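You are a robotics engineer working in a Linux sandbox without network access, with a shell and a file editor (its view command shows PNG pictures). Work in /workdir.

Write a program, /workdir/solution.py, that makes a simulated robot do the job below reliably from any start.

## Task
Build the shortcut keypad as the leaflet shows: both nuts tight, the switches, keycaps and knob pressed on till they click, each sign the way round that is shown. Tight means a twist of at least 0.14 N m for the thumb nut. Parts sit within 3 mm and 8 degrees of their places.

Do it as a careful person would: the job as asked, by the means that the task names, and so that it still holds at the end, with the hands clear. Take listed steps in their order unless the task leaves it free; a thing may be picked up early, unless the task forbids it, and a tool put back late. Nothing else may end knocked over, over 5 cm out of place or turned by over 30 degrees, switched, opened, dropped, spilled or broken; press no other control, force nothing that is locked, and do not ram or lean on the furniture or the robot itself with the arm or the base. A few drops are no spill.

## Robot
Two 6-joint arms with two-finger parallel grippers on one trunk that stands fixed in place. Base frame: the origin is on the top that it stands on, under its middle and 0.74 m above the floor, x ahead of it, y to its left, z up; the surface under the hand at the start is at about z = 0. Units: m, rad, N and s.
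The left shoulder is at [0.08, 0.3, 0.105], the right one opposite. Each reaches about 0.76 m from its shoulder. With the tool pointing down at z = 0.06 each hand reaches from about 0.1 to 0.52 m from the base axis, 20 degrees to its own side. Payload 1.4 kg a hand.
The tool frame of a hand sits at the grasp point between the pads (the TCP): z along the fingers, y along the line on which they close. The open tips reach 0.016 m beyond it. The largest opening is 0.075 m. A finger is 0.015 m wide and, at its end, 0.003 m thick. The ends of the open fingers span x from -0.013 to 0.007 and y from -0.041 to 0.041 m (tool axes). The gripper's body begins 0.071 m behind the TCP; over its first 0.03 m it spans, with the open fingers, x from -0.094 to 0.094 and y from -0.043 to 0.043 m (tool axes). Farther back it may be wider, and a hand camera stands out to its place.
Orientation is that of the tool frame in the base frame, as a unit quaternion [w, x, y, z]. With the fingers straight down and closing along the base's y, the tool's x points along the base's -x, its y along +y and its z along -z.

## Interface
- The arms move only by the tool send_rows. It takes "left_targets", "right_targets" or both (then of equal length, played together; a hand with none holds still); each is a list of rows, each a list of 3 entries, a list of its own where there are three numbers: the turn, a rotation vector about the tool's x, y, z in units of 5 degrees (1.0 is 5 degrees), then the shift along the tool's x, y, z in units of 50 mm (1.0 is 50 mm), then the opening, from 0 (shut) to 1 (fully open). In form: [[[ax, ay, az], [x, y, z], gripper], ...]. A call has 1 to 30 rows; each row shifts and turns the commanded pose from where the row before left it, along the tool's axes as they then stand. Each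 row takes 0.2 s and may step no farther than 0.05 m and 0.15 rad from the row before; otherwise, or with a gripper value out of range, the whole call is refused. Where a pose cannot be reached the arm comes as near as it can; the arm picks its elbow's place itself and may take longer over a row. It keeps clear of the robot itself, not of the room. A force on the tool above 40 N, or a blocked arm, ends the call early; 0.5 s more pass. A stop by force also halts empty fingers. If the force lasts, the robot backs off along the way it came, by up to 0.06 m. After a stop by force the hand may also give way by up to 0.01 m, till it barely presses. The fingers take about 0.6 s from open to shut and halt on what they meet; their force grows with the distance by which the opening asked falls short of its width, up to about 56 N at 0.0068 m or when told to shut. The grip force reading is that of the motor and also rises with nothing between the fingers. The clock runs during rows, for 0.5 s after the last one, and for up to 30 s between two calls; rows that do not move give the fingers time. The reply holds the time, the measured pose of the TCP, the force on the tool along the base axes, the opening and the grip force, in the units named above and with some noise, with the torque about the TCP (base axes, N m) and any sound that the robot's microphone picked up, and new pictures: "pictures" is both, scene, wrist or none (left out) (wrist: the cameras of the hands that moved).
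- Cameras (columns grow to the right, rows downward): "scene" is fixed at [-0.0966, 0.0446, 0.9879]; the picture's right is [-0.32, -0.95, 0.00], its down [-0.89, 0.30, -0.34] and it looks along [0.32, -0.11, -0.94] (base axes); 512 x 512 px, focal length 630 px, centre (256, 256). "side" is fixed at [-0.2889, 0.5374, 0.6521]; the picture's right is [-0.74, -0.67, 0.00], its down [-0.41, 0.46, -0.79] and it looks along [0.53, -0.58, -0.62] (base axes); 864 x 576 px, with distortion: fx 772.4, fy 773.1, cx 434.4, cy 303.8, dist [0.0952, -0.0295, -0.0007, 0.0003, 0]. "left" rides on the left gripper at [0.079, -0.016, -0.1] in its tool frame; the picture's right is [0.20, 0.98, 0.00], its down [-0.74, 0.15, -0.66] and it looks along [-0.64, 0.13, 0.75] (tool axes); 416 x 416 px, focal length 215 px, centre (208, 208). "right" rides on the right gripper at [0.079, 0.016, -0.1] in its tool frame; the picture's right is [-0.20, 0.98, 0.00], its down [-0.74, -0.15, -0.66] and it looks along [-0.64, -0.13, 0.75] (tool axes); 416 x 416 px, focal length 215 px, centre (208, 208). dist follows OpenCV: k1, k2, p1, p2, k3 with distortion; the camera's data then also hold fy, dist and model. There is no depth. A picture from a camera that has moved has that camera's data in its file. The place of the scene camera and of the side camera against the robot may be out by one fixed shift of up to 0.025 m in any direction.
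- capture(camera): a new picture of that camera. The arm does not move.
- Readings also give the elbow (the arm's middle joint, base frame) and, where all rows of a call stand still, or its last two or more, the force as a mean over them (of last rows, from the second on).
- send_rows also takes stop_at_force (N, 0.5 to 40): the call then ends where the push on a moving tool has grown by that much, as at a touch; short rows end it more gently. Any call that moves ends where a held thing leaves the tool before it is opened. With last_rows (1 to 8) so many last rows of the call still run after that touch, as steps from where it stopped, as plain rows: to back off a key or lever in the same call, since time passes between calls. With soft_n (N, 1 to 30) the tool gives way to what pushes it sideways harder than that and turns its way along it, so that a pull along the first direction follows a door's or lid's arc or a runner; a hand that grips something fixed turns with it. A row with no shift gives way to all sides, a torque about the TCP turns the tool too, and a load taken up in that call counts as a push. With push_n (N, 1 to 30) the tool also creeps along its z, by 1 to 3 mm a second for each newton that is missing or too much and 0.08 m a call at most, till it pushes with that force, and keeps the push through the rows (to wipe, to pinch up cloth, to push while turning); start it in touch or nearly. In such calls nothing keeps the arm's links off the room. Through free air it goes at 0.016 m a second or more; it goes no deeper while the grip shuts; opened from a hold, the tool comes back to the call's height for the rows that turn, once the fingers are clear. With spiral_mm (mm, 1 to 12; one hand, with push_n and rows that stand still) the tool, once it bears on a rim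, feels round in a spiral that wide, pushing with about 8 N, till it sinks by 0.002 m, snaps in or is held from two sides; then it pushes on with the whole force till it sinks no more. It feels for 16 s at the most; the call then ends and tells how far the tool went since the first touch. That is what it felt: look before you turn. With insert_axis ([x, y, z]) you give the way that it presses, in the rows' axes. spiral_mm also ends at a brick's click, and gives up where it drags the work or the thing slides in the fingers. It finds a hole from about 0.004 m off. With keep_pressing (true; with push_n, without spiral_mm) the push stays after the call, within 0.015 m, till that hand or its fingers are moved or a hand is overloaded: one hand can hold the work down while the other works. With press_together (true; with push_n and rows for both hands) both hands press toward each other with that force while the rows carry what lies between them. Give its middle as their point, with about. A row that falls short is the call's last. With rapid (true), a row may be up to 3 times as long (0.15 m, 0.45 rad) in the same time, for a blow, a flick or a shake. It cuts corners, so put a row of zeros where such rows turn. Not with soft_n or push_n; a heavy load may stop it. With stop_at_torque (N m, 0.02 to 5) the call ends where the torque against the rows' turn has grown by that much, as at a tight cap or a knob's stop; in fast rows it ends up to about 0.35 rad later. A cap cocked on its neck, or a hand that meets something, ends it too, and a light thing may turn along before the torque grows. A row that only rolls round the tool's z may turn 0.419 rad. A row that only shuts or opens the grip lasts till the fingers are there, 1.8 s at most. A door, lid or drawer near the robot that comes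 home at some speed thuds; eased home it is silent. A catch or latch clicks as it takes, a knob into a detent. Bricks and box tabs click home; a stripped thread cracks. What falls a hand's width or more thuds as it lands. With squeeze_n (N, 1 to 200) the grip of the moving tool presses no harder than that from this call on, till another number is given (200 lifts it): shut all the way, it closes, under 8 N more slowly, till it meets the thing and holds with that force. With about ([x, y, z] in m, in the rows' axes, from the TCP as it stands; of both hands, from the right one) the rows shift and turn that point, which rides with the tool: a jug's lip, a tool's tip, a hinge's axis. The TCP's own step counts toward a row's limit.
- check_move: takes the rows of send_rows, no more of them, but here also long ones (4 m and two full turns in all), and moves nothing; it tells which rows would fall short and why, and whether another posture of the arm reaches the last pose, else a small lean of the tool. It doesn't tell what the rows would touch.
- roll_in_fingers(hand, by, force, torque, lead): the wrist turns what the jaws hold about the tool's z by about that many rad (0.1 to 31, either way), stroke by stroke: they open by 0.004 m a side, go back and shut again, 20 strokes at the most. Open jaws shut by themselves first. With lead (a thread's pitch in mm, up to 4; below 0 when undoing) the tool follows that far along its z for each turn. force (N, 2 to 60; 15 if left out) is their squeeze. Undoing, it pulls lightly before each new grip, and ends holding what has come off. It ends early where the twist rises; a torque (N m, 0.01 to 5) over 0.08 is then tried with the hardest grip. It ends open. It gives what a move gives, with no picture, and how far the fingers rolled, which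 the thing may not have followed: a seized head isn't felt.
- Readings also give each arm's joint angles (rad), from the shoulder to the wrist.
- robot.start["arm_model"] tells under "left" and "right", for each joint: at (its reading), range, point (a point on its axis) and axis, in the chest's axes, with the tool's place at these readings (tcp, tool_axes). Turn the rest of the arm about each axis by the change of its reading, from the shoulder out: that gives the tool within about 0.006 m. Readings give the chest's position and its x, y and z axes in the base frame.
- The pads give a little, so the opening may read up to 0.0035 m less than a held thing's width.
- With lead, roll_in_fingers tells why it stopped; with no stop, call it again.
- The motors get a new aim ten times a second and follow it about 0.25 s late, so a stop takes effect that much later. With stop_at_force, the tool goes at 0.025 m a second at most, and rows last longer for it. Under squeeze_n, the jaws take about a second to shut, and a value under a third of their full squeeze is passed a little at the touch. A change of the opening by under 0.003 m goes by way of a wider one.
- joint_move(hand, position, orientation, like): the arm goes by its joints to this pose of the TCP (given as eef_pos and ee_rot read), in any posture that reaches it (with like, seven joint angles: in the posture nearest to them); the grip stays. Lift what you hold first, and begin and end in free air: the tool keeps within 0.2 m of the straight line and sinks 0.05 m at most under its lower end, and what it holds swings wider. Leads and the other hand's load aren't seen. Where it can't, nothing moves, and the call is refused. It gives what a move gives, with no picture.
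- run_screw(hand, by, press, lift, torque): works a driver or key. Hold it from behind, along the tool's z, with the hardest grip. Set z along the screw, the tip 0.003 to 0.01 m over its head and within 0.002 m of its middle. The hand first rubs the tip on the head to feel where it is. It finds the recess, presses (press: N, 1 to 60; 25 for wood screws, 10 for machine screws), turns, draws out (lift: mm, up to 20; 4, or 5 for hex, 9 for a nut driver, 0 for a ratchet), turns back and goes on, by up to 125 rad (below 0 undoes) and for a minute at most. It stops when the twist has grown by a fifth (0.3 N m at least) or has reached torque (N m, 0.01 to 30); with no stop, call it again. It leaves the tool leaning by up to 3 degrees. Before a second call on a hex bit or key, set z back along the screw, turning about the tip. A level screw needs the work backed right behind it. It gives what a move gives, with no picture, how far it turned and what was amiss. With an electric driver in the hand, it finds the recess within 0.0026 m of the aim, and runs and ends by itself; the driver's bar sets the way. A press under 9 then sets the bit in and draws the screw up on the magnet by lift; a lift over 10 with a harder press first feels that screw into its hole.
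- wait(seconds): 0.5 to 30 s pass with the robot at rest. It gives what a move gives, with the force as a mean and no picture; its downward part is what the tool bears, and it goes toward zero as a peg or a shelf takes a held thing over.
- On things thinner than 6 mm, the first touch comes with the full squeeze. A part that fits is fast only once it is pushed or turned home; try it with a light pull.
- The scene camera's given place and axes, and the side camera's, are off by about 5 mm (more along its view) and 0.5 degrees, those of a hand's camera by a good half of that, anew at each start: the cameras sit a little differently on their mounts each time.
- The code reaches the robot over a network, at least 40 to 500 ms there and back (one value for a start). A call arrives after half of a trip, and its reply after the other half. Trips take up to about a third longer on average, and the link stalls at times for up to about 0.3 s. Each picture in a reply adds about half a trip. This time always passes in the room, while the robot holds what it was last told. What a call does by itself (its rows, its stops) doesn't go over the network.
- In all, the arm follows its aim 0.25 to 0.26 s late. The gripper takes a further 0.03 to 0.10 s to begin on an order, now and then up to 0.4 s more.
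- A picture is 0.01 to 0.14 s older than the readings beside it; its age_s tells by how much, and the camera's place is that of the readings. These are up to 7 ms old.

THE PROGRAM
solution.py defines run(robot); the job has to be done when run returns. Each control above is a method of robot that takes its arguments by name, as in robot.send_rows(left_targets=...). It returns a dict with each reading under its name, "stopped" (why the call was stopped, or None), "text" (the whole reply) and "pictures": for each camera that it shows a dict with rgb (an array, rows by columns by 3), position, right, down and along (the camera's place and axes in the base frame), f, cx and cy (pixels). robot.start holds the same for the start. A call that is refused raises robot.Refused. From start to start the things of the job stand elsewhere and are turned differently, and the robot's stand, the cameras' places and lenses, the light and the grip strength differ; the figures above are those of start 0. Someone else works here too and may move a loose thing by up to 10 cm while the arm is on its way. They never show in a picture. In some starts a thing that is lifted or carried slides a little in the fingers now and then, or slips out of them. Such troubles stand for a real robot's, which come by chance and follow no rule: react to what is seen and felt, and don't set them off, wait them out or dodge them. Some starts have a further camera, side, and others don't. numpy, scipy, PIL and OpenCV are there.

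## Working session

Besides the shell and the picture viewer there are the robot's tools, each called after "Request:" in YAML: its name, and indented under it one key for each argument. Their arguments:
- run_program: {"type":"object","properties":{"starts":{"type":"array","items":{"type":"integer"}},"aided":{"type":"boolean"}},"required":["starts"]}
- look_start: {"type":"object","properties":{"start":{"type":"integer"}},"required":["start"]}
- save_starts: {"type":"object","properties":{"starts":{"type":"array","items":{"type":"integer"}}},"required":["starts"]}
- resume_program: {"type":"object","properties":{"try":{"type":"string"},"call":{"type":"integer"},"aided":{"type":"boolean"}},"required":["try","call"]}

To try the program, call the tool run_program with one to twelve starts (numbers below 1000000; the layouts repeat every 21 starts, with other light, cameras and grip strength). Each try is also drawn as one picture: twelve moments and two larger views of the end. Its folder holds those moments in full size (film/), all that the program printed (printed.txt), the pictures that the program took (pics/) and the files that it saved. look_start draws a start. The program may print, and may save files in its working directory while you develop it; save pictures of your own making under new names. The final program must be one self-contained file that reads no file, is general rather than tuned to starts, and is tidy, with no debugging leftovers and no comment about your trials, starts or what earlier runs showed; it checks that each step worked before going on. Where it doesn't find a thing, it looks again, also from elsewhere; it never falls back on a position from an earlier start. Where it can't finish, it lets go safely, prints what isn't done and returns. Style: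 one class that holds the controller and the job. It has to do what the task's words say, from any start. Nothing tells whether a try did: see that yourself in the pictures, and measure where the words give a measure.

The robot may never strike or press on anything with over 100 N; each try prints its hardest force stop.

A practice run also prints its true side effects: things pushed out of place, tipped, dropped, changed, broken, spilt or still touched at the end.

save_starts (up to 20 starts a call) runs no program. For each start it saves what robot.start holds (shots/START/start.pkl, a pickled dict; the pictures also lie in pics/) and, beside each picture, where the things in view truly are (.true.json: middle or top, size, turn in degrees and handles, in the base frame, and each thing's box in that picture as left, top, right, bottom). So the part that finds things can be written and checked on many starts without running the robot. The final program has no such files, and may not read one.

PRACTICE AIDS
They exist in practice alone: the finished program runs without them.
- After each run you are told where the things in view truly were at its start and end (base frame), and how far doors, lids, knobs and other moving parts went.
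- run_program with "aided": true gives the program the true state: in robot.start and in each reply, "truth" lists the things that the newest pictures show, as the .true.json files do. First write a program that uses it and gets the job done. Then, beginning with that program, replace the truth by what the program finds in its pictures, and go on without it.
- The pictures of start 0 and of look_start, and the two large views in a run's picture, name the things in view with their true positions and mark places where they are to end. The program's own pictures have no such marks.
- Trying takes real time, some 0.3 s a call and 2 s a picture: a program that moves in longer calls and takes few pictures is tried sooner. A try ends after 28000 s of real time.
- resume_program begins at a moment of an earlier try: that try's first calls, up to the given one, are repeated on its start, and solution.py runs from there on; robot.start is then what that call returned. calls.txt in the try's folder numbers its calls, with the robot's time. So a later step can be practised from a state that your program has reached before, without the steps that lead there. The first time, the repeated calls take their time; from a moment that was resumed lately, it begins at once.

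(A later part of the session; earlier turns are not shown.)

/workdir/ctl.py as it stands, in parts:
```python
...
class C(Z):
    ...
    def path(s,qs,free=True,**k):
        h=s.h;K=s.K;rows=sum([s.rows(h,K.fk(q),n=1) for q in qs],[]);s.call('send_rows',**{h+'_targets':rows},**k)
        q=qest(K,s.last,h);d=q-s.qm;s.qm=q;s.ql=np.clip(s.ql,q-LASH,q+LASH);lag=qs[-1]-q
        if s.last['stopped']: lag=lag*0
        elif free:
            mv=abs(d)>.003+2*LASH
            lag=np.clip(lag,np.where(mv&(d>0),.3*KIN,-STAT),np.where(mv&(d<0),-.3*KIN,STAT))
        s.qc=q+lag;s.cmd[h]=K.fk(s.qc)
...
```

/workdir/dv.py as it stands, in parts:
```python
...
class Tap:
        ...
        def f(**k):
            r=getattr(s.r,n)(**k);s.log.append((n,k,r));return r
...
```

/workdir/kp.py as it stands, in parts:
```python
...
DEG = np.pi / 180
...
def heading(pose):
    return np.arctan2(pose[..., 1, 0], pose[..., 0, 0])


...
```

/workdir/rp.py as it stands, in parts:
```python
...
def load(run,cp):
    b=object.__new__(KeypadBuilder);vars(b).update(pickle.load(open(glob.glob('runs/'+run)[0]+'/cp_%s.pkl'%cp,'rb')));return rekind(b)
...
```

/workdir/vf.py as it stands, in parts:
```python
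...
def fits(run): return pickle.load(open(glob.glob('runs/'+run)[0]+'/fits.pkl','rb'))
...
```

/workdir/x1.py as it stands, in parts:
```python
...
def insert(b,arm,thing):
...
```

```bash
cd /workdir; cat src/60_handle.py
```

```text
    # ------------------------------------------------------------------ watching the keypad and the hand

    def keypad_shape(self, eye, floor, pivot=np.eye(4)):
        """The edges of the keypad, as far as it is built, that lie above a height and can be seen from a point.
        They are given in a frame on the keypad."""
        shapes = []
        for thing in self.things:
            if thing.slot is not None:
                shape = thing.shape.reshape(-1, 4, 3) @ thing.slot[:3, :3].T
                shape[:, 0] += thing.slot[:3, 3]
                points, shown = carry(self.base.pose, shape[:, 0]), shape[:, 0, 2] > floor
                for other in self.things:
                    if other is not thing and other.pose is not None:
                        box = inv(other.pose @ level(*other.kind.middle))
                        start, way = carry(box, points), (eye - points) @ box[:3, :3].T
                        near, far = np.sort([(side * other.kind.half - start) / way for side in (-1, 1)], 0)
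                        shown &= near.max(1).clip(0) > far.min(1)
                shape[:, 0] -= pivot[:3, 3]
                shapes.append(shape[shown].reshape(-1, 12))
        return np.vstack(shapes)

    def place_keypad(self, pose):
        for thing in self.things:
            if thing.slot is not None:
                thing.pose = pose @ thing.slot

    def watch_keypad(self, view, reach=0, depth=0.2):
        """Fits the keypad's topmost layer to a picture, from up to so many mm aside and in depth; gives whether
        it is there."""
        floor = max(thing.kind.seat for thing in self.things[:3] if thing.slot is not None)
        pivot = level((inv(self.base.pose) @ view.tool)[0, 3], 0, PLATE.seat + PLATE.top)
        shape = self.keypad_shape(view.camera[:3, 3], floor + MM, pivot)
        if len(shape) < 20:
            return False
        x, y, z, yaw = grid(span(reach, 1.5), span(reach, 1.5), span(depth, 3), span(reach / 4, 1.5))
        poses = levelled(self.base.pose @ pivot) @ level(x * MM, y * MM, z * MM * (depth > 1), yaw * DEG)
        pose, score = self.search([view], shape, poses, [2, 2, depth, 0.4, 0.3, 1], 1.2)
        self.note('keypad', score, untwist(inv(self.base.pose @ pivot) @ pose) / np.repeat([MM, DEG], 3), view, shape, pose)
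        if score > 0.22:
            self.place_keypad(pose @ inv(pivot))
        return score > 0.22

    def visit_keypad(self, arm, tool, depth=0.2):
        """Goes to a pose over the keypad, given in the keypad's frame, and measures the keypad from there."""
        for _ in range(3):
            view = self.travel(arm, self.above(arm, self.base.pose @ tool)[0], look=True)
            if arm.load:
                self.watch_load(view)
            if self.watch_keypad(view, 7.5, depth) or self.watch_keypad(view, 12, 4):
                return view
            whole = Record(**{**vars(self.base), 'shape': self.keypad_shape(self.base.pose[:3, 3] + [0, 0, 0.3], 0)})
            if not self.locate(whole):
                break
            self.place_keypad(whole.pose)
        raise Stuck('the keypad is nowhere to be seen')

    def measure_studs(self, arm, tool):
        """Measures the keypad with an empty hand: from its middle, where both studs show, and from a pose where
        a long part will hide them."""
        arm.opening = 1.0
        middle = frame(tool[:3, :3], [*tool[:2, 0] * 0.02, tool[2, 3] + 0.01])
        views = [self.visit_keypad(arm, middle, 3), self.move(arm, self.base.pose @ tool, look=True)]
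        floor = 14 * MM if self.board.slot is None else BOARD.seat + MM
        shape = self.keypad_shape(views[0].camera[:3, 3], floor)
        pose = self.track(views, shape, levelled(self.base.pose), [3, 3, 3, 0.6, 0.6, 1], (2, 2, 1.5, 1.5))
        self.note('studs', untwist(inv(self.base.pose) @ pose) / np.repeat([MM, DEG], 3), pose[2, 3] / MM, views[0], shape, pose)
        self.place_keypad(self.track(views[1:], shape, pose, [1, 1, 0.2, 0.1, 0.1, 0.1], (1.5, 1.5)))
        self.note('studs', untwist(inv(pose) @ self.base.pose) / np.repeat([MM, DEG], 3), views[1], shape, self.base.pose)

    def watch_load(self, view):
        """Fits the held part to a picture; it may have slid along the fingers or swung about the pads' axis."""
        arm = view.arm
        thing, across = arm.load, level(yaw=heading(inv(arm.hold)))
        pose, long = view.tool @ arm.hold @ across, arm.load.kind.long
        shape = (thing.shape.reshape(-1, 4, 3) @ across[:3, :3]).reshape(-1, 12)
        z, pitch = grid(span(5, 1), span(8 * long, 2))
        pads = level(*(inv(pose) @ view.tool @ level(PAD, 0, TIP - 3 * MM))[:3, 3])
        poses = pose @ pads @ twist(np.outer(z, [0, 0, MM, 0, 0, 0]) + np.outer(pitch, [0, 0, 0, 0, DEG, 0])) @ inv(pads)
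        fitted, score = self.search([view], shape, poses, [2, 1, 3, 3, 3, 2] if long else [0.4, 0.3, 1.5, 0.5, 0.7, 0.7])
        change = untwist(inv(pose) @ fitted)
        self.note('load', score, change / np.repeat([MM, DEG], 3), view, shape, fitted)
        if long or norm(change[:3]) > 1.5 * MM:
            arm.hold = inv(view.tool) @ fitted @ inv(across)
        thing.pose = view.tool @ arm.hold

    @staticmethod
    def deeper(view, pose, depth):
        """The shift that takes a pose so much farther down along the line of sight."""
        sight = (pose - view.camera)[:3, 3]
        return level(*sight * depth / -sight[2])

    # ------------------------------------------------------------------ picking up and putting down

    def tips(self, arm):
        """A frame on the tool at the lowest corner of its fingers."""
        corners = self.hand_points(arm.gap)[:8]
        return level(*corners[carry(self.tool(arm), corners)[:, 2].argmin()])

    def pick(self, thing, plan):
        """Looks at a part from close by and grips it.  Gives False if it has to be planned anew."""
        arm, kind, planned = plan.arm, thing.kind, thing.pose
        arm.opening = (kind.width + OPENING) / FULL_GAP
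        view = self.travel(arm, self.above(arm, backed(planned @ plan.grasp, HOVER))[0], look=True)
        if not self.confirm(thing, view):
            self.locate(thing)
            return False
        turned = untwist(inv(planned) @ thing.pose)[3:] / [5, 5, 20]
        if abs(turned).max() > DEG or not self.in_reach(arm, thing.pose @ plan.grasp, {}, MM):
            return False
        view = self.straddle(thing, plan, view)
        spread = [2, 2, 2 if kind is PLATE else 0.3, *([2, 1, 1] if kind.long else [0.1, 0.1, 3])]
        pose, score = self.search([view], thing.shape, thing.pose @ level(*grid(span(3, 1), span(3, 1)) * MM), spread)
        self.note('before', score, untwist(inv(thing.pose) @ pose) / np.repeat([MM, DEG], 3), view, thing.shape, pose)
        self.grip(arm, 0, squeeze_n=40)
        self.note('gap', arm.gap / MM, (inv(view.tool) @ pose - plan.hold)[:3, 3] / MM)
        if abs(arm.gap - kind.width + MM) > 2.5 * MM:
            raise Mishap('the fingers missed the %s' % thing.name)
        arm.load, arm.hold = thing, self.settled(inv(view.tool) @ pose, plan.hold, kind)
        self.move(arm, backed(view.tool, HOVER), pace=0.5)
        return True

    def straddle(self, thing, plan, view):
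        """Brings the open fingers down beside a part, feeling how deep it lies; gives a picture from there."""
        arm, kind = plan.arm, thing.kind
        clear = backed(thing.pose @ plan.grasp, min(kind.top - kind.tips + 6 * MM, 15 * MM))
        self.move(arm, clear)
        self.trim(arm, np.eye(4), clear, 2 * MM, band=4 * MM)
        self.move(arm, backed(thing.pose @ plan.grasp, 3 * MM), pace=0.3)
        if kind is not PLATE:
            floor = thing.pose @ level(kind.handle, 0, kind.floor)
            sunk = self.descend(arm, self.tips(arm), floor[2, 3], 15 * MM)
            if abs(sunk) > 9 * MM:
                raise Mishap('the fingers do not come down beside the %s' % thing.name)
            thing.pose = self.deeper(view, floor, sunk) @ thing.pose
            self.sink(arm, np.eye(4), (thing.pose @ plan.grasp)[2, 3])
        grasp = thing.pose @ plan.grasp
        grasp = level(z=max(-(grasp @ self.tips(arm))[2, 3], 0) * (kind is PLATE)) @ grasp
        self.trim(arm, np.eye(4), grasp, 1.5 * MM, band=(0.9 if kind is SWITCH else 1.5) * MM, lever=kind.half[0])
        return self.send(arm, [arm.aim], free=False, look=True)

    @staticmethod
    def settled(found, planned, kind):
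        """Where a part comes to lie in the hand when the pads have centred it and set it straight."""
        handle = level(kind.handle, 0, kind.tips + 4 * MM) if kind is not PLATE else level(inv(planned)[0, 3])
        shift = (found @ handle - planned @ handle)[:3, 3] * [1, 0, 1]
        return frame(np.eye(3), shift) @ planned

    def release(self, arm, room=10 * MM):
        """Takes the push off and opens the fingers."""
        arm.load, arm.opening = None, min((arm.gap + room) / FULL_GAP, 1)
        self.send(arm, [arm.motor], free=False)

    def withdraw(self, arm):
        self.move(arm, backed(self.tool(arm), 25 * MM), pace=0.4)

    def set_down(self, thing, goal, arm):
        """Puts the held part on the table."""
        tool = goal @ inv(arm.hold)
        self.travel(arm, self.above(arm, tool, 15 * MM)[0])
        self.press(arm, tool, 6)
        self.send(arm, [arm.motor], free=False)
        thing.pose = at_height(levelled(self.tool(arm) @ arm.hold), 0)
        self.release(arm)
        self.withdraw(arm)

    # ------------------------------------------------------------------ putting parts on the keypad

    def touch(self, arm, spot, gap=0.0):
        """Brings the empty fingertips down on a spot of the keypad, whose depth a picture leaves in doubt;
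        gives whether they have met it at about the right height."""
        arm.opening = gap / FULL_GAP
        view = self.visit_keypad(arm, at_height(spot, max(LOOKOUT, spot[2, 3] + 18 * MM)) @ inv(TIPS))
        goal = self.base.pose @ spot
        self.hover(arm, TIPS, goal, 8 * MM, pace=0.5)
        self.trim(arm, TIPS, goal, 1.2 * MM, 8 * MM, 4 * MM)
        sunk = self.descend(arm, TIPS, goal[2, 3], 7 * MM)
        if abs(sunk) < 7 * MM:
            self.place_keypad(self.deeper(view, goal, sunk) @ self.base.pose)
        return abs(sunk) < 7 * MM

    def held(self, arm):
        """The pose of the held part on the keypad."""
        return inv(self.base.pose) @ self.tool(arm) @ arm.hold

    def bear(self, arm, pose, force, aside=(0, 0)):
        """Presses the held part toward a pose on the keypad."""
        self.press(arm, self.base.pose @ pose @ inv(arm.hold), force, aside=self.base.pose[:2, :2] @ aside)
        self.note('bear', force, untwist(inv(pose) @ self.held(arm)) / np.repeat([MM, DEG], 3), self.reply[arm.name + '_wrist_force'][2])

    def align(self, arm, pose):
        """Brings the held part to where it would sink onto a pose on the keypad."""
        kind = arm.load.kind
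        rise = (10 if kind.long else 6) * MM
        view = self.hover(arm, arm.hold, self.base.pose @ pose, rise, pace=0.5, look=not kind.long)
        if view:
            arm.load.pose = view.tool @ arm.hold
            self.watch_keypad(view)
        self.trim(arm, arm.hold, self.base.pose @ pose, 0.4 * MM, rise, 0.4 * rise, kind.half[0] * bool(kind.turns))
        self.note('aligned', untwist(inv(pose) @ self.held(arm)) / np.repeat([MM, DEG], 3))

    def slide_in(self, arm, aim, way):
        """Dips one corner of a leaning switch into its hole, slides it into the hole's corner and sets it
        upright; gives whether it has gone in."""
        leaning = at_height(aim, SWITCH.entry)
        leaning[:3, :3] = turn(np.cross([0, 0, LEAN], [*way, 0])) @ aim[:3, :3]
        self.align(arm, level(*way * -2.4 * MM) @ leaning)
        self.sink(arm, arm.hold, (self.base.pose @ leaning)[2, 3], 2)
        self.bear(arm, at_height(leaning, 23 * MM), 1.5, 3 * way)
        self.bear(arm, at_height(aim, 22 * MM), 1, 0.5 * way)
        self.bear(arm, level(*self.held(arm)[:2, 3], aim[2, 3], heading(aim)), SWITCH.force)
        return 'snap' in self.sounds or self.held(arm)[2, 3] + GIVE * SWITCH.force < 22 * MM

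    def slip_on(self, arm, aim):
        """Lowers the held part over its studs, stem or shaft for as long as it follows; gives whether it has
        gone on."""
        kind = arm.load.kind
        self.align(arm, at_height(aim, kind.entry))
        sunk = self.descend(arm, arm.hold, (self.base.pose @ at_height(aim, kind.entry))[2, 3], 4 * MM)
        self.note('sunk', untwist(inv(at_height(aim, kind.entry)) @ self.held(arm)) / np.repeat([MM, DEG], 3))
        if sunk < 2.5 * MM and kind not in (CAP, KNOB):
            return False
        ends = np.outer(STUDS, [MM * kind.long, 0, 0])
        for height in np.arange(kind.entry - 10 * MM, kind.seat + 3 * MM, -5 * MM) if kind.long else []:
            self.bear(arm, level(*self.held(arm)[:2, 3], height, heading(aim)), 1)
            if carry(self.held(arm), ends)[:, 2].max() > height + 7 * MM:
                return False
        self.bear(arm, level(*self.held(arm)[:2, 3], kind.seat, heading(aim)), kind.force)
        if kind in (CAP, KNOB):
            return 'snap' in self.sounds
        return carry(self.held(arm), ends)[:, 2].max() < kind.entry - (8 if kind.long else 4) * MM

    def mount(self, thing, slot, arm):
        """Brings the held part over its place and offers it, a little aside each time, till it goes in."""
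        lookout = at_height(slot, LOOKOUT) @ inv(arm.hold)
        if thing.kind.long:
            self.watch_load(self.travel(arm, self.above(arm, self.base.pose @ lookout)[0], look=True))
        else:
            self.visit_keypad(arm, lookout)
        self.listen()
        for (x, y), way in zip(HOPS, itertools.cycle(DIAGONALS)):
            aim = level(x * MM, y * MM) @ slot
            if self.slide_in(arm, aim, way) if thing.kind is SWITCH else self.slip_on(arm, aim):
                break
            self.send(arm, [arm.motor], free=False)
            clear = level(*self.held(arm)[:2, 3], thing.kind.entry + 8 * MM, heading(slot))
            self.watch_load(self.move(arm, self.base.pose @ clear @ inv(arm.hold), look=True, pace=0.3))
        else:
            raise Mishap('the %s does not go in' % thing.name)
        self.send(arm, [arm.motor], free=False)
        self.note('eased', untwist(inv(slot) @ self.held(arm)) / np.repeat([MM, DEG], 3), self.sounds)
        self.release(arm)
        thing.slot, thing.pose = slot, self.base.pose @ slot
        self.withdraw(arm)
        self.note('left', self.sounds)

    def listen(self):
        """Begins anew to listen, but keeps in mind if a part has sprung out."""
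        self.sprung |= 'pop' in self.sounds
        self.sounds = []

    def press_on(self, thing, x, gap, force, aside=(0, 0)):
        """Presses on a part of the keypad with the fingertips; gives whether it stood as high as it should."""
        spots = level(x, 0, thing.slot[2, 3] + (thing.kind.floor or thing.kind.top), np.arange(0, 360, 15) * DEG)
        tools, verdicts = self.base.pose @ spots @ inv(TIPS), {}
        options = [(cost + (arm is not self.busy) + 3 * abs(spot[1, 0]), arm, spot, tool) for arm in self.arms
                   for cost, spot, tool in zip(self.effort(arm, thing, tools, gap - thing.kind.width), spots, tools)]
        for cost, arm, spot, tool in sorted(options, key=lambda option: option[0]):
            if cost < np.inf and self.in_reach(arm, tool, verdicts, 3 * MM):
                met = self.touch(arm, spot, gap)
                if met:
                    self.press(arm, self.tool(arm), force, aside=self.base.pose[:2, :2] @ aside)
                    self.note('press_on', (inv(self.base.pose @ spot) @ self.tool(arm) @ TIPS)[:3, 3] / MM, self.reply[arm.name + '_wrist_force'], self.sounds)
                    self.send(arm, [arm.motor], free=False)
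                self.withdraw(arm)
                self.note('off', self.sounds)
                return met
        raise Stuck('no hand can press on the %s' % thing.name)

    def press_home(self, thing):
        return self.press_on(thing, thing.x, 0, thing.kind.force + 2)

    def make_fast(self, things):
        """Presses parts home again if one of them has sprung out.  Switches keep springing out where the nuts
        clamp the plate off its middle, so the nuts are then eased while the switches set it right."""
        for attempt in range(4):
            self.listen()
            if not self.sprung:
                return
            self.sprung = False
            nuts = self.things[3:5] if attempt and things[0].kind is SWITCH else []
            for nut in nuts:
                self.loosen(nut)
            for thing in things:
                self.press_home(thing)
            for nut in nuts:
                self.tighten(nut, 6.5)
        raise Stuck('the %s or one of its like keeps springing out' % things[0].name)

    # ------------------------------------------------------------------ the nuts

    def stroke_poses(self, nut, height, yaws):
        return self.base.pose @ level(nut.x, 0, height, yaws) @ inv(TIPS)

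    def stroke_range(self, nut):
        """The arm with the longest run of turns, clockwise from above, in which it can work on a nut."""
        yaws, options = -np.arange(72) * 5 * DEG, []
        tools = self.stroke_poses(nut, 0.028, yaws)
        for arm in self.arms:
            joints, efforts = self.solve(arm, tools)[0], self.effort(arm, nut, tools, OPENING)
            for count, start in itertools.product((35, 28, 21, 14), range(0, 72, 2)):
                window = (start + np.arange(count)) % 72
                if abs(np.diff(joints[window, 5])).max() < 1:
                    cost = efforts[window].max() + 150 / count + (arm is not self.busy)
                    options.append((cost, arm, joints[window[::3]], yaws[start] + yaws[:count]))
        for cost, arm, path, window in sorted(options, key=lambda option: option[0]):
            self.make_way(arm)
            path = np.vstack([np.linspace(arm.aim, self.hub(arm, path[0]), 4)[1:], path])
            if cost < np.inf and self.allowed(arm, path) == len(path):
                self.note('window', arm.name, len(window), cost)
                return arm, window
        raise Stuck('no hand can turn the %s' % nut.name)

    def sweep(self, arm, nut, height, yaws, **options):
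        """Turns the hand about a nut."""
        joints = self.solve(arm, self.stroke_poses(nut, height, yaws))[0]
        ahead = np.tanh(np.gradient(joints, axis=0) / 0.01) * (SLIDE + BACKLASH)
        self.send(arm, (joints + ahead)[1:], **options)

    def turn_to(self, arm, nut, height, yaws, yaw, **options):
        """Turns the hand about a nut as fast as it goes; gives how far it has turned clockwise."""
        start = self.stroke_angle(arm, yaws)
        self.sweep(arm, nut, height, np.linspace(start, yaw, int(abs(yaw - start) / (22 * DEG)) + 2), rapid=True, **options)
        return start - self.stroke_angle(arm, yaws)

    def stroke_angle(self, arm, yaws):
        return yaws.mean() + wrap(heading(inv(self.base.pose) @ self.tool(arm) @ DOWN) - yaws.mean())

    def draw_tight(self, arm, nut, yaws):
        """Turns a nut on in small steps with a firm grip; gives whether the twist has reached its mark."""
        start, twists = min(yaws.mean() + 45 * DEG, yaws[0]), [0]
        self.turn_to(arm, nut, 0.030, yaws, start)
        self.grip(arm, 0, squeeze_n=40)
        for yaw in np.arange(start, max(start - 100 * DEG, yaws[-1]) + 6 * DEG, -6 * DEG):
            self.sweep(arm, nut, 0.028, yaw - np.array([0, 3, 6]) * DEG, free=False)
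            twists.append(self.reply[arm.name + '_ft_torque'][2])
            if np.mean(twists[-2:]) > TIGHT:
                break
        self.note('draw', np.array(twists) * 100, arm.gap / MM)
        self.release(arm, 12 * MM)
        return np.mean(twists[-2:]) > TIGHT

    def reach_round(self, nut):
        """Brings open fingers round a nut on its stud; gives the arm and the turns in which it can work."""
        arm, yaws = self.stroke_range(nut)
        if not self.touch(arm, level(nut.x, 0, nut.slot[2, 3] + NUT.top, yaws.mean())):
            raise Mishap('the %s is not on its stud' % nut.name)
        over = self.stroke_poses(nut, 0.049, yaws.mean())
        self.move(arm, over, pace=0.3)
        self.grip(arm, NUT.width + 12 * MM)
        self.trim(arm, np.eye(4), over, 1.5 * MM, band=4 * MM)
        self.move(arm, self.stroke_poses(nut, 0.032, yaws.mean()), pace=0.5)
        return arm, yaws

    def tighten(self, nut, turns=0.0):
        """Runs a nut down its stud stroke by stroke, from so many turns on, and then draws it tight."""
        arm, yaws = self.reach_round(nut)
        while turns < 10:
            height = max(0.032 - turns * 0.5 * MM, 0.029)
            self.turn_to(arm, nut, height, yaws, yaws[0])
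            self.grip(arm, 0, squeeze_n=10)
            gap = arm.gap
            if gap < NUT.width - 5 * MM:
                raise Mishap('the %s is not on its stud' % nut.name)
            turns += self.turn_to(arm, nut, height, yaws, yaws[-1], free=False, stop_at_torque=0.1) / (2 * np.pi)
            stopped = self.reply['stopped']
            self.note('stroke', turns, gap / MM, (inv(self.stroke_poses(nut, height, self.stroke_angle(arm, yaws))) @ self.tool(arm))[:3, 3] / MM, self.reply[arm.name + '_ft_torque'][2] * 100, bool(stopped))
            self.release(arm, 12 * MM)
            if (stopped or turns > 6.5) and self.draw_tight(arm, nut, yaws):
                nut.slot = at_height(nut.slot, PLATE.seat + PLATE.top)
                return self.withdraw(arm)
        raise Stuck('the %s does not get tight' % nut.name)

    def loosen(self, nut):
        """Turns a nut back by about half a turn."""
        arm, yaws = self.reach_round(nut)
        for _ in range(int(np.ceil(160 * DEG / np.ptp(yaws)))):
            self.turn_to(arm, nut, 0.029, yaws, yaws[-1])
            self.grip(arm, 0, squeeze_n=40)
            self.turn_to(arm, nut, 0.029, yaws, yaws[0], free=False)
            self.release(arm, 12 * MM)
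        self.withdraw(arm)
```

```bash
cd /workdir; cat src/70_job.py; cat dv.py; cat ed.py
```

```text
    # ------------------------------------------------------------------ the job

    def bring(self, thing):
        """Takes one part from where it lies to its place, or one step nearer; gives whether it is there."""
        if thing.pose is None and not self.locate(thing):
            raise Stuck('the %s is nowhere to be seen' % thing.name)
        plan = self.plan(thing)
        slot = inv(self.base.pose) @ plan.goal
        if plan.final and thing.kind.long:
            self.measure_studs(plan.arm, at_height(slot, LOOKOUT) @ inv(plan.hold))
        elif plan.final:
            spot = level(thing.x, 0, thing.kind.entry, heading(slot @ inv(plan.hold) @ TIPS))
            self.touch(plan.arm, spot, 22 * MM * (thing.kind is SWITCH))
            self.withdraw(plan.arm)
        if not self.pick(thing, plan):
            return False
        if plan.final:
            self.mount(thing, slot, plan.arm)
        else:
            self.set_down(thing, plan.goal, plan.arm)
        return plan.final

    def finish(self, thing):
        """Does what a part needs once it is in its place, and so checks that it is."""
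        if thing.kind is NUT:
            return self.tighten(thing)
        if thing.kind.long:
            fits = all(self.press_on(thing, x, 26 * MM, 3, (0, -DRAG)) for x in (-0.088, 0.088))
        else:
            fits = 'snap' in self.sounds or (self.press_home(thing) and 'snap' in self.sounds)
        if not fits:
            thing.slot = None
            raise Mishap('the %s does not sit in its place' % thing.name)

    def recover(self, thing):
        """After a mishap: puts down what is still held, or lets go and looks where the part has got to."""
        arm = self.busy
        if arm.load and arm.gap > thing.kind.width - 5 * MM:
            self.withdraw(arm)
            spots = self.free_spots(thing)
            return self.set_down(thing, spots[self.effort(arm, thing, spots @ inv(arm.hold), 6 * MM).argmin()], arm)
        if arm.load:
            thing.pose = at_height(levelled(self.tool(arm) @ arm.hold), 0)
        self.release(arm, max(thing.kind.width + 10 * MM - arm.gap, 0))
        self.withdraw(arm)
        if thing.slot is None:
            self.locate(thing)

    def fit(self, thing):
        """Brings one part to its place, trying again after mishaps."""
        for _ in range(10):
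            try:
                if thing.slot is not None or self.bring(thing):
                    self.finish(thing)
                    thing.done = True
                    return
            except Mishap as mishap:
                self.note('MISHAP', str(mishap)[:110], self.sounds)
                self.recover(thing)
        raise Stuck('the %s could not be fitted' % thing.name)

    def build(self):
        if not self.views:
            self.survey()
            self.calibrate()
            self.find_parts()
        for kind in (BOARD, PLATE, NUT, SWITCH, CAP, KNOB):
            things = [thing for thing in self.things if thing.kind is kind]
            for thing in things:
                if not thing.done:
                    self.note('checkpoint', thing.name)
                    self.fit(thing)
            if kind in (SWITCH, CAP, KNOB):
                self.note('checkpoint', 'fast', things[0].name)
                self.make_fast(things)
        if self.busy:
            self.travel(self.busy, PARK)
        self.note('DONE')
import os
for k in('OMP_NUM_THREADS','OPENBLAS_NUM_THREADS'): os.environ[k]='1'
import sys,pickle,glob,time; sys.path.insert(0,'/workdir')
from kp import *
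import kp
cv2.setNumThreads(1)
np.set_printoptions(suppress=True,linewidth=220,precision=1)
class Tap:
    """logs every call"""
    def __init__(s,r): s.r=r;s.start=r.start;s.Refused=r.Refused;s.log=[('start',{},r.start)]
    def __getattr__(s,n):
        def f(**k):
            r=getattr(s.r,n)(**k);s.log.append((n,k,r));return r
        return f
def pack(v): return Record(**{**vars(v),'image':v.image.astype(np.uint8)})
def save(b,name='state.pkl',**extra):
    d={k:v for k,v in vars(b).items() if k not in('robot','reply','views')};d['views']=[pack(v) for v in b.views];d.update(extra);pickle.dump(d,open(name,'wb'))
def restore(run,name='state.pkl',cls=None):
    b=object.__new__(cls or KeypadBuilder);vars(b).update(pickle.load(open((glob.glob('/workdir/runs/'+run)+glob.glob('/workdir/st/'+run))[0]+'/'+name,'rb')))
    for v in b.views+getattr(b,'close',[]): v.image=v.image.astype(np.float32)
    return b
KINDS=dict(base=BASE,board=BOARD,plate=PLATE,nut=NUT,switch=SWITCH,keycap=CAP,knob=KNOB)
def rekind(b):
    for t,n in zip(b.things,leaflet()): t.kind,t.shape,t.colour=n.kind,n.shape,n.colour
    return b
def fmt(x):
    if isinstance(x,np.ndarray): return '['+' '.join('%.1f'%v for v in x.ravel())+']'
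    if isinstance(x,(float,np.floating)): return '%.2f'%x if abs(x)<1 else '%.1f'%x
    return str(x)
class Dev(KeypadBuilder):
    """logs notes to log.txt, fits to fits.pkl, checkpoints to cp_N.pkl"""
    calls0=0;stop=None;cur='';limit=1000
    def calls(s): return s.calls0+len(s.robot.log)-1
    def note(s,*w):
        if w[0]=='checkpoint':
            pickle.dump({**{k:v for k,v in vars(s).items() if k not in('robot','reply','views','fits')},'views':[Record(**{**vars(v),'image':None,'free':None}) for v in s.views],'calls0':s.calls()},open('cp_%s.pkl'%w[1].replace(' ','_'),'wb'))
            if not s.calls0 and w[1]=='board': save(s)
        k=[i for i,x in enumerate(w) if hasattr(x,'camera')]
        if k:
            v=w[k[0]];s.fits=getattr(s,'fits',[]);w,rest=w[:k[0]]+('#%d'%len(s.fits),),w[k[0]+1:]
            s.fits.append((w[0],s.calls(),Record(**{**vars(pack(v)),'arm':Record(name=v.arm.name,lens=v.arm.lens)}),*[np.array(x,np.float32) for x in rest],s.reply.get('truth')))
        if w[0]=='checkpoint': s.cur=w[1]
        if w[0] in('load','sunk','eased','MISHAP','gap','left','aligned'):
            key=s.cur.replace('first ','').replace('second ','').split()[0];me=[t for t in s.things if t.name==s.cur]
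            T=[t for t in s.reply.get('truth') or [] if key in t['name']]
            if T and me and me[0].pose is not None:
                a=s.busy;p=(s.tool(a)[:3,3] if a else me[0].pose[:3,3]);t=min(T,key=lambda t:norm(np.array(t['centre'])-p))
                w=w+('| z%d-%d t%d'%(t['foot_top_z'][0]*1e3,t['foot_top_z'][1]*1e3,t['tilt']),)+((np.array(t['centre'][:2])*1e3,) if w[0]=='MISHAP' else ())
        if s.calls()>s.limit: raise KeyboardInterrupt
        open('log.txt','a').write('%d %.0fs '%(s.calls(),s.reply['clock'])+' '.join(map(fmt,w))+'\n')
        if w[0]=='checkpoint' and w[1]==s.stop: raise KeyboardInterrupt
def session(robot,cls=Dev,resume=None,stop=None,job=None):
    import traceback
    r=Tap(robot)
    if resume:
        b=object.__new__(cls);vars(b).update(pickle.load(open(glob.glob('/workdir/runs/'+resume[0])[0]+'/cp_%s.pkl'%resume[1],'rb')));rekind(b);b.robot=r;b.reply=robot.start
    else: b=cls(r)
    b.stop=stop
    try: (job or cls.build)(b)
    except KeyboardInterrupt: pass
    except Exception as e: open('log.txt','a').write(traceback.format_exc());print('EXC',repr(e)[:200])
    finally:
        pickle.dump(getattr(b,'fits',[]),open('fits.pkl','wb'));pickle.dump([(n,k,{a:c for a,c in x.items() if a!='pictures'}) for n,k,x in r.log],open('log.pkl','wb'));print('cpu %.0f'%time.process_time())
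def sub(f,a,b):
    f='/workdir/src/'+f;s=open(f).read(); assert s.count(a)==1,(f,s.count(a),a); open(f,'w').write(s.replace(a,b))
def method(f,name,new):
    """replace a method (with its decorator) by new text"""
    import re
    f='/workdir/src/'+f;s=open(f).read();m=re.search(r'(    @staticmethod\n)?    def %s\(.*?\n(?=\n    (def |@|# ---)|\n\ndef |\Z)'%name,s,re.S);assert m,name
    open(f,'w').write(s[:m.start()]+(new.strip('\n')+'\n' if new else '')+s[m.end()+(not new):])
```

```bash
cd /workdir; cat sm.py; cat x3.py | head -70; ls runs | tail -40 | tr '\n' ' '; cat > g1.py <<'E'
import sys;sys.path.insert(0,'/workdir')
from dv import *
for d in sorted(glob.glob('runs/0[45]*')):
    try: F=pickle.load(open(d+'/fits.pkl','rb'));L=open(d+'/log.txt').read().split('\n')
    except Exception: continue
    i=[k for k,l in enumerate(L) if 'checkpoint board' in l];j=[k for k,l in enumerate(L) if 'checkpoint plate' in l]
    if not i: continue
    seg=L[i[0]:j[0] if j else None]
    loads=[f for f in F if f[0]=='load'];st=[f for f in F if f[0]=='studs']
    if not loads or not st: continue
    rel=inv(st[1][4].astype(float))@st[1][2].tool
    print(d[5:],'tool x in keypad %4.0f'%(heading(rel)/DEG),'z-axis',(rel[:3,2]).round(2).tolist(),st[1][2].arm.name,'hops',sum('aligned' in l for l in seg),[l.split('|')[-1] for l in seg if ' left ' in l and '|' in l and 'plan' not in l], 'base yaw %.0f'%(heading(st[1][4])/DEG))
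E
python g1.py
```

```text
# sm.py 'run*' : calls per step, mishaps, sounds
import sys,glob,re
for r in sorted(glob.glob('runs/'+sys.argv[1])):
    try: L=open(r+'/log.txt').read().split('\n')
    except: continue
    out=[];last=None
    rows=[l for l in L if re.match(r'\d+ \d+s ',l)]
    if not rows: continue
    cps=[(i,int(l.split()[0]),' '.join(l.split()[3:])) for i,l in enumerate(rows) if l.split()[2]=='checkpoint']+[(len(rows),int(rows[-1].split()[0]),'end')]
    for (i,c,n),(j,d,_) in zip(cps,cps[1:]):
        seg=rows[i:j];cnt=lambda k:sum(l.split()[2]==k for l in seg)
        n=n.split()[0][:4]+('' if len(n.split())<2 else n.split()[1][0])
        s='%s:%d'%(n,d-c)
        if cnt('aligned')>1: s+='h%d'%cnt('aligned')
        if cnt('plan')>1: s+='p%d'%cnt('plan')
        if cnt('MISHAP'): s+='M%d'%cnt('MISHAP')
        if any('pop' in l for l in seg): s+='POP'
        if d-c: out.append(s)
    print(r[5:],' '.join(out),'|',rows[-1].split()[0],'DONE' if 'DONE' in rows[-1] else ([l for l in L if l and not re.match(r'\d+ \d+s | ',l)] or [''])[-1][:70])
from x1 import *
NEAR=level(.095)
def hp(b,arm,aim): return (inv(aim@NEAR)@b.held(arm)@NEAR)[:3,3]/MM
def rub(b,arm,aim,base,r0,r1,split):
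    J=b.jacobian(arm,arm.link,arm.hold@NEAR);n=25
    a=np.linspace(0,4*np.pi,n);r=np.linspace(r0,r1,n)*MM
    d=np.zeros((n,6));d[:,0]=r*np.cos(a);d[:,1]=r*np.sin(a)
    q=np.zeros((n,6));q[:,:3]=d[:,:3]@inv(J[:3,:3]).T
    path=base+q+np.tanh(np.gradient(q,axis=0)/.0007)*(SLIDE*.7+BACKLASH)
    out=[]
    for p in np.array_split(path,split):
        b.send(arm,p,free=False);out.append(hp(b,arm,aim));out.append(b.reply[arm.name+'_wrist_force'][2])
        if out[-2][2]<b.z0-2: break
    b.note('rub',r1,*out,tr(b,'board'))
    return out[-2][2]<b.z0-2
def job(b):
    for a in b.arms:
        a.motor=b.read_joints(a);a.aim=a.motor+a.aim-a.aim
    b.cur='board';t=b.board
    plan=b.plan(t);slot=inv(b.base.pose)@plan.goal;arm=plan.arm
    b.measure_studs(arm,at_height(slot,LOOKOUT)@inv(plan.hold));assert b.pick(t,plan)
    b.watch_load(b.travel(arm,b.above(arm,b.base.pose@at_height(slot,LOOKOUT)@inv(arm.hold))[0],look=True))
    for k,(x,y,N) in enumerate([(0,0,2.5),(0,0,2.5),(1.5,0,2.5),(-1.5,0,4),(0,-3,4),(1.5,-2,1.5)]):
        aim=level(x*MM,y*MM,0)@at_height(slot,BOARD.entry)@NEAR@twist([0,0,0,0,1.5*DEG,0])@inv(NEAR)
        b.align(arm,aim)
        sunk=b.descend(arm,arm.hold@NEAR,(b.base.pose@aim@NEAR)[2,3],4*MM);b.z0=hp(b,arm,aim)[2]
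        b.note('TRY',x,y,N,hp(b,arm,aim),tr(b,'board'))
        if sunk<2.5*MM:
            base=arm.link+(np.array([0,0,-N])@b.jacobian(arm,arm.link,arm.hold@NEAR)[:3])*(1/STIFFNESS+arm.errors[1])
            for r0,r1 in ((.5,2),(2,3.5),(3.5,5),(5,6.5),(6.5,8)):
                if rub(b,arm,aim,base,r0,r1,5 if k==0 else 1): break
        b.note('END',(inv(slot)@b.held(arm)@NEAR)[:3,3]/MM,tr(b,'board'))
        b.send(arm,[arm.motor],free=False)
        b.watch_load(b.move(arm,b.base.pose@level(*b.held(arm)[:2,3],.047,heading(slot))@inv(arm.hold),look=True,pace=.3))
039_start66 039_start74 040_start0 040_start63 040_start64 040_start66 040_start74 041_start63 042_start63 043_start64 043_start65 043_start66 043_start67 043_start68 043_start74 044_start68 045_start68 046_start68 047_start68 048_start68 049_start68 050_start68 051_start68 052_start68 053_start76 053_start77 053_start78 053_start79 053_start80 053_start81 053_start82 053_start83 053_start84 053_start85 053_start88 053_start95 054_start68 055_start68 056_start68 057_start84 040_start63 tool x in keypad    0 z-axis [-0.02, 0.0, -1.0] right hops 0 [] base yaw -91
040_start66 tool x in keypad   90 z-axis [-0.02, 0.01, -1.0] left hops 0 [] base yaw -87
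040_start74 tool x in keypad   -0 z-axis [-0.0, 0.01, -1.0] right hops 0 [] base yaw -75
043_start64 tool x in keypad  180 z-axis [0.01, 0.01, -1.0] right hops 0 [] base yaw 91
043_start65 tool x in keypad  -91 z-axis [0.01, 0.02, -1.0] right hops 0 [] base yaw -98
043_start66 tool x in keypad   89 z-axis [-0.02, 0.02, -1.0] left hops 0 [] base yaw -87
043_start67 tool x in keypad -179 z-axis [0.09, -0.17, -0.98] left hops 0 [] base yaw -1
043_start68 tool x in keypad -180 z-axis [0.0, 0.03, -1.0] left hops 0 [] base yaw -84
043_start74 tool x in keypad -180 z-axis [0.01, 0.04, -1.0] right hops 0 [] base yaw -75
053_start76 tool x in keypad  -90 z-axis [0.01, -0.01, -1.0] right hops 1 [' z18-36 t0'] base yaw 89
053_start77 tool x in keypad  -90 z-axis [0.02, 0.01, -1.0] right hops 1 [' z16-58 t8'] base yaw -103
053_start78 tool x in keypad   90 z-axis [0.01, 0.01, -1.0] left hops 3 [' z18-36 t0'] base yaw -92
053_start79 tool x in keypad  -91 z-axis [0.03, 0.02, -1.0] left hops 8 [' z18-36 t0'] base yaw -90
053_start80 tool x in keypad  -90 z-axis [0.01, 0.01, -1.0] right hops 2 [' z17-56 t6'] base yaw -92
053_start81 tool x in keypad  -90 z-axis [0.01, 0.0, -1.0] right hops 4 [' z18-36 t0'] base yaw -86
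053_start83 tool x in keypad  -91 z-axis [0.02, 0.02, -1.0] right hops 13 [' z17-56 t6', ' z13-63 t37', ' z18-36 t0'] base yaw -93
053_start84 tool x in keypad  -91 z-axis [0.03, 0.04, -1.0] right hops 46 [' z17-57 t6'] base yaw -90
053_start85 tool x in keypad  180 z-axis [-0.0, 0.0, -1.0] right hops 1 [' z18-36 t0'] base yaw 91
053_start88 tool x in keypad  -90 z-axis [0.0, 0.0, -1.0] right hops 1 [' z18-36 t0'] base yaw -1
053_start95 tool x in keypad -180 z-axis [-0.0, 0.03, -1.0] right hops 10 [] base yaw -75
```

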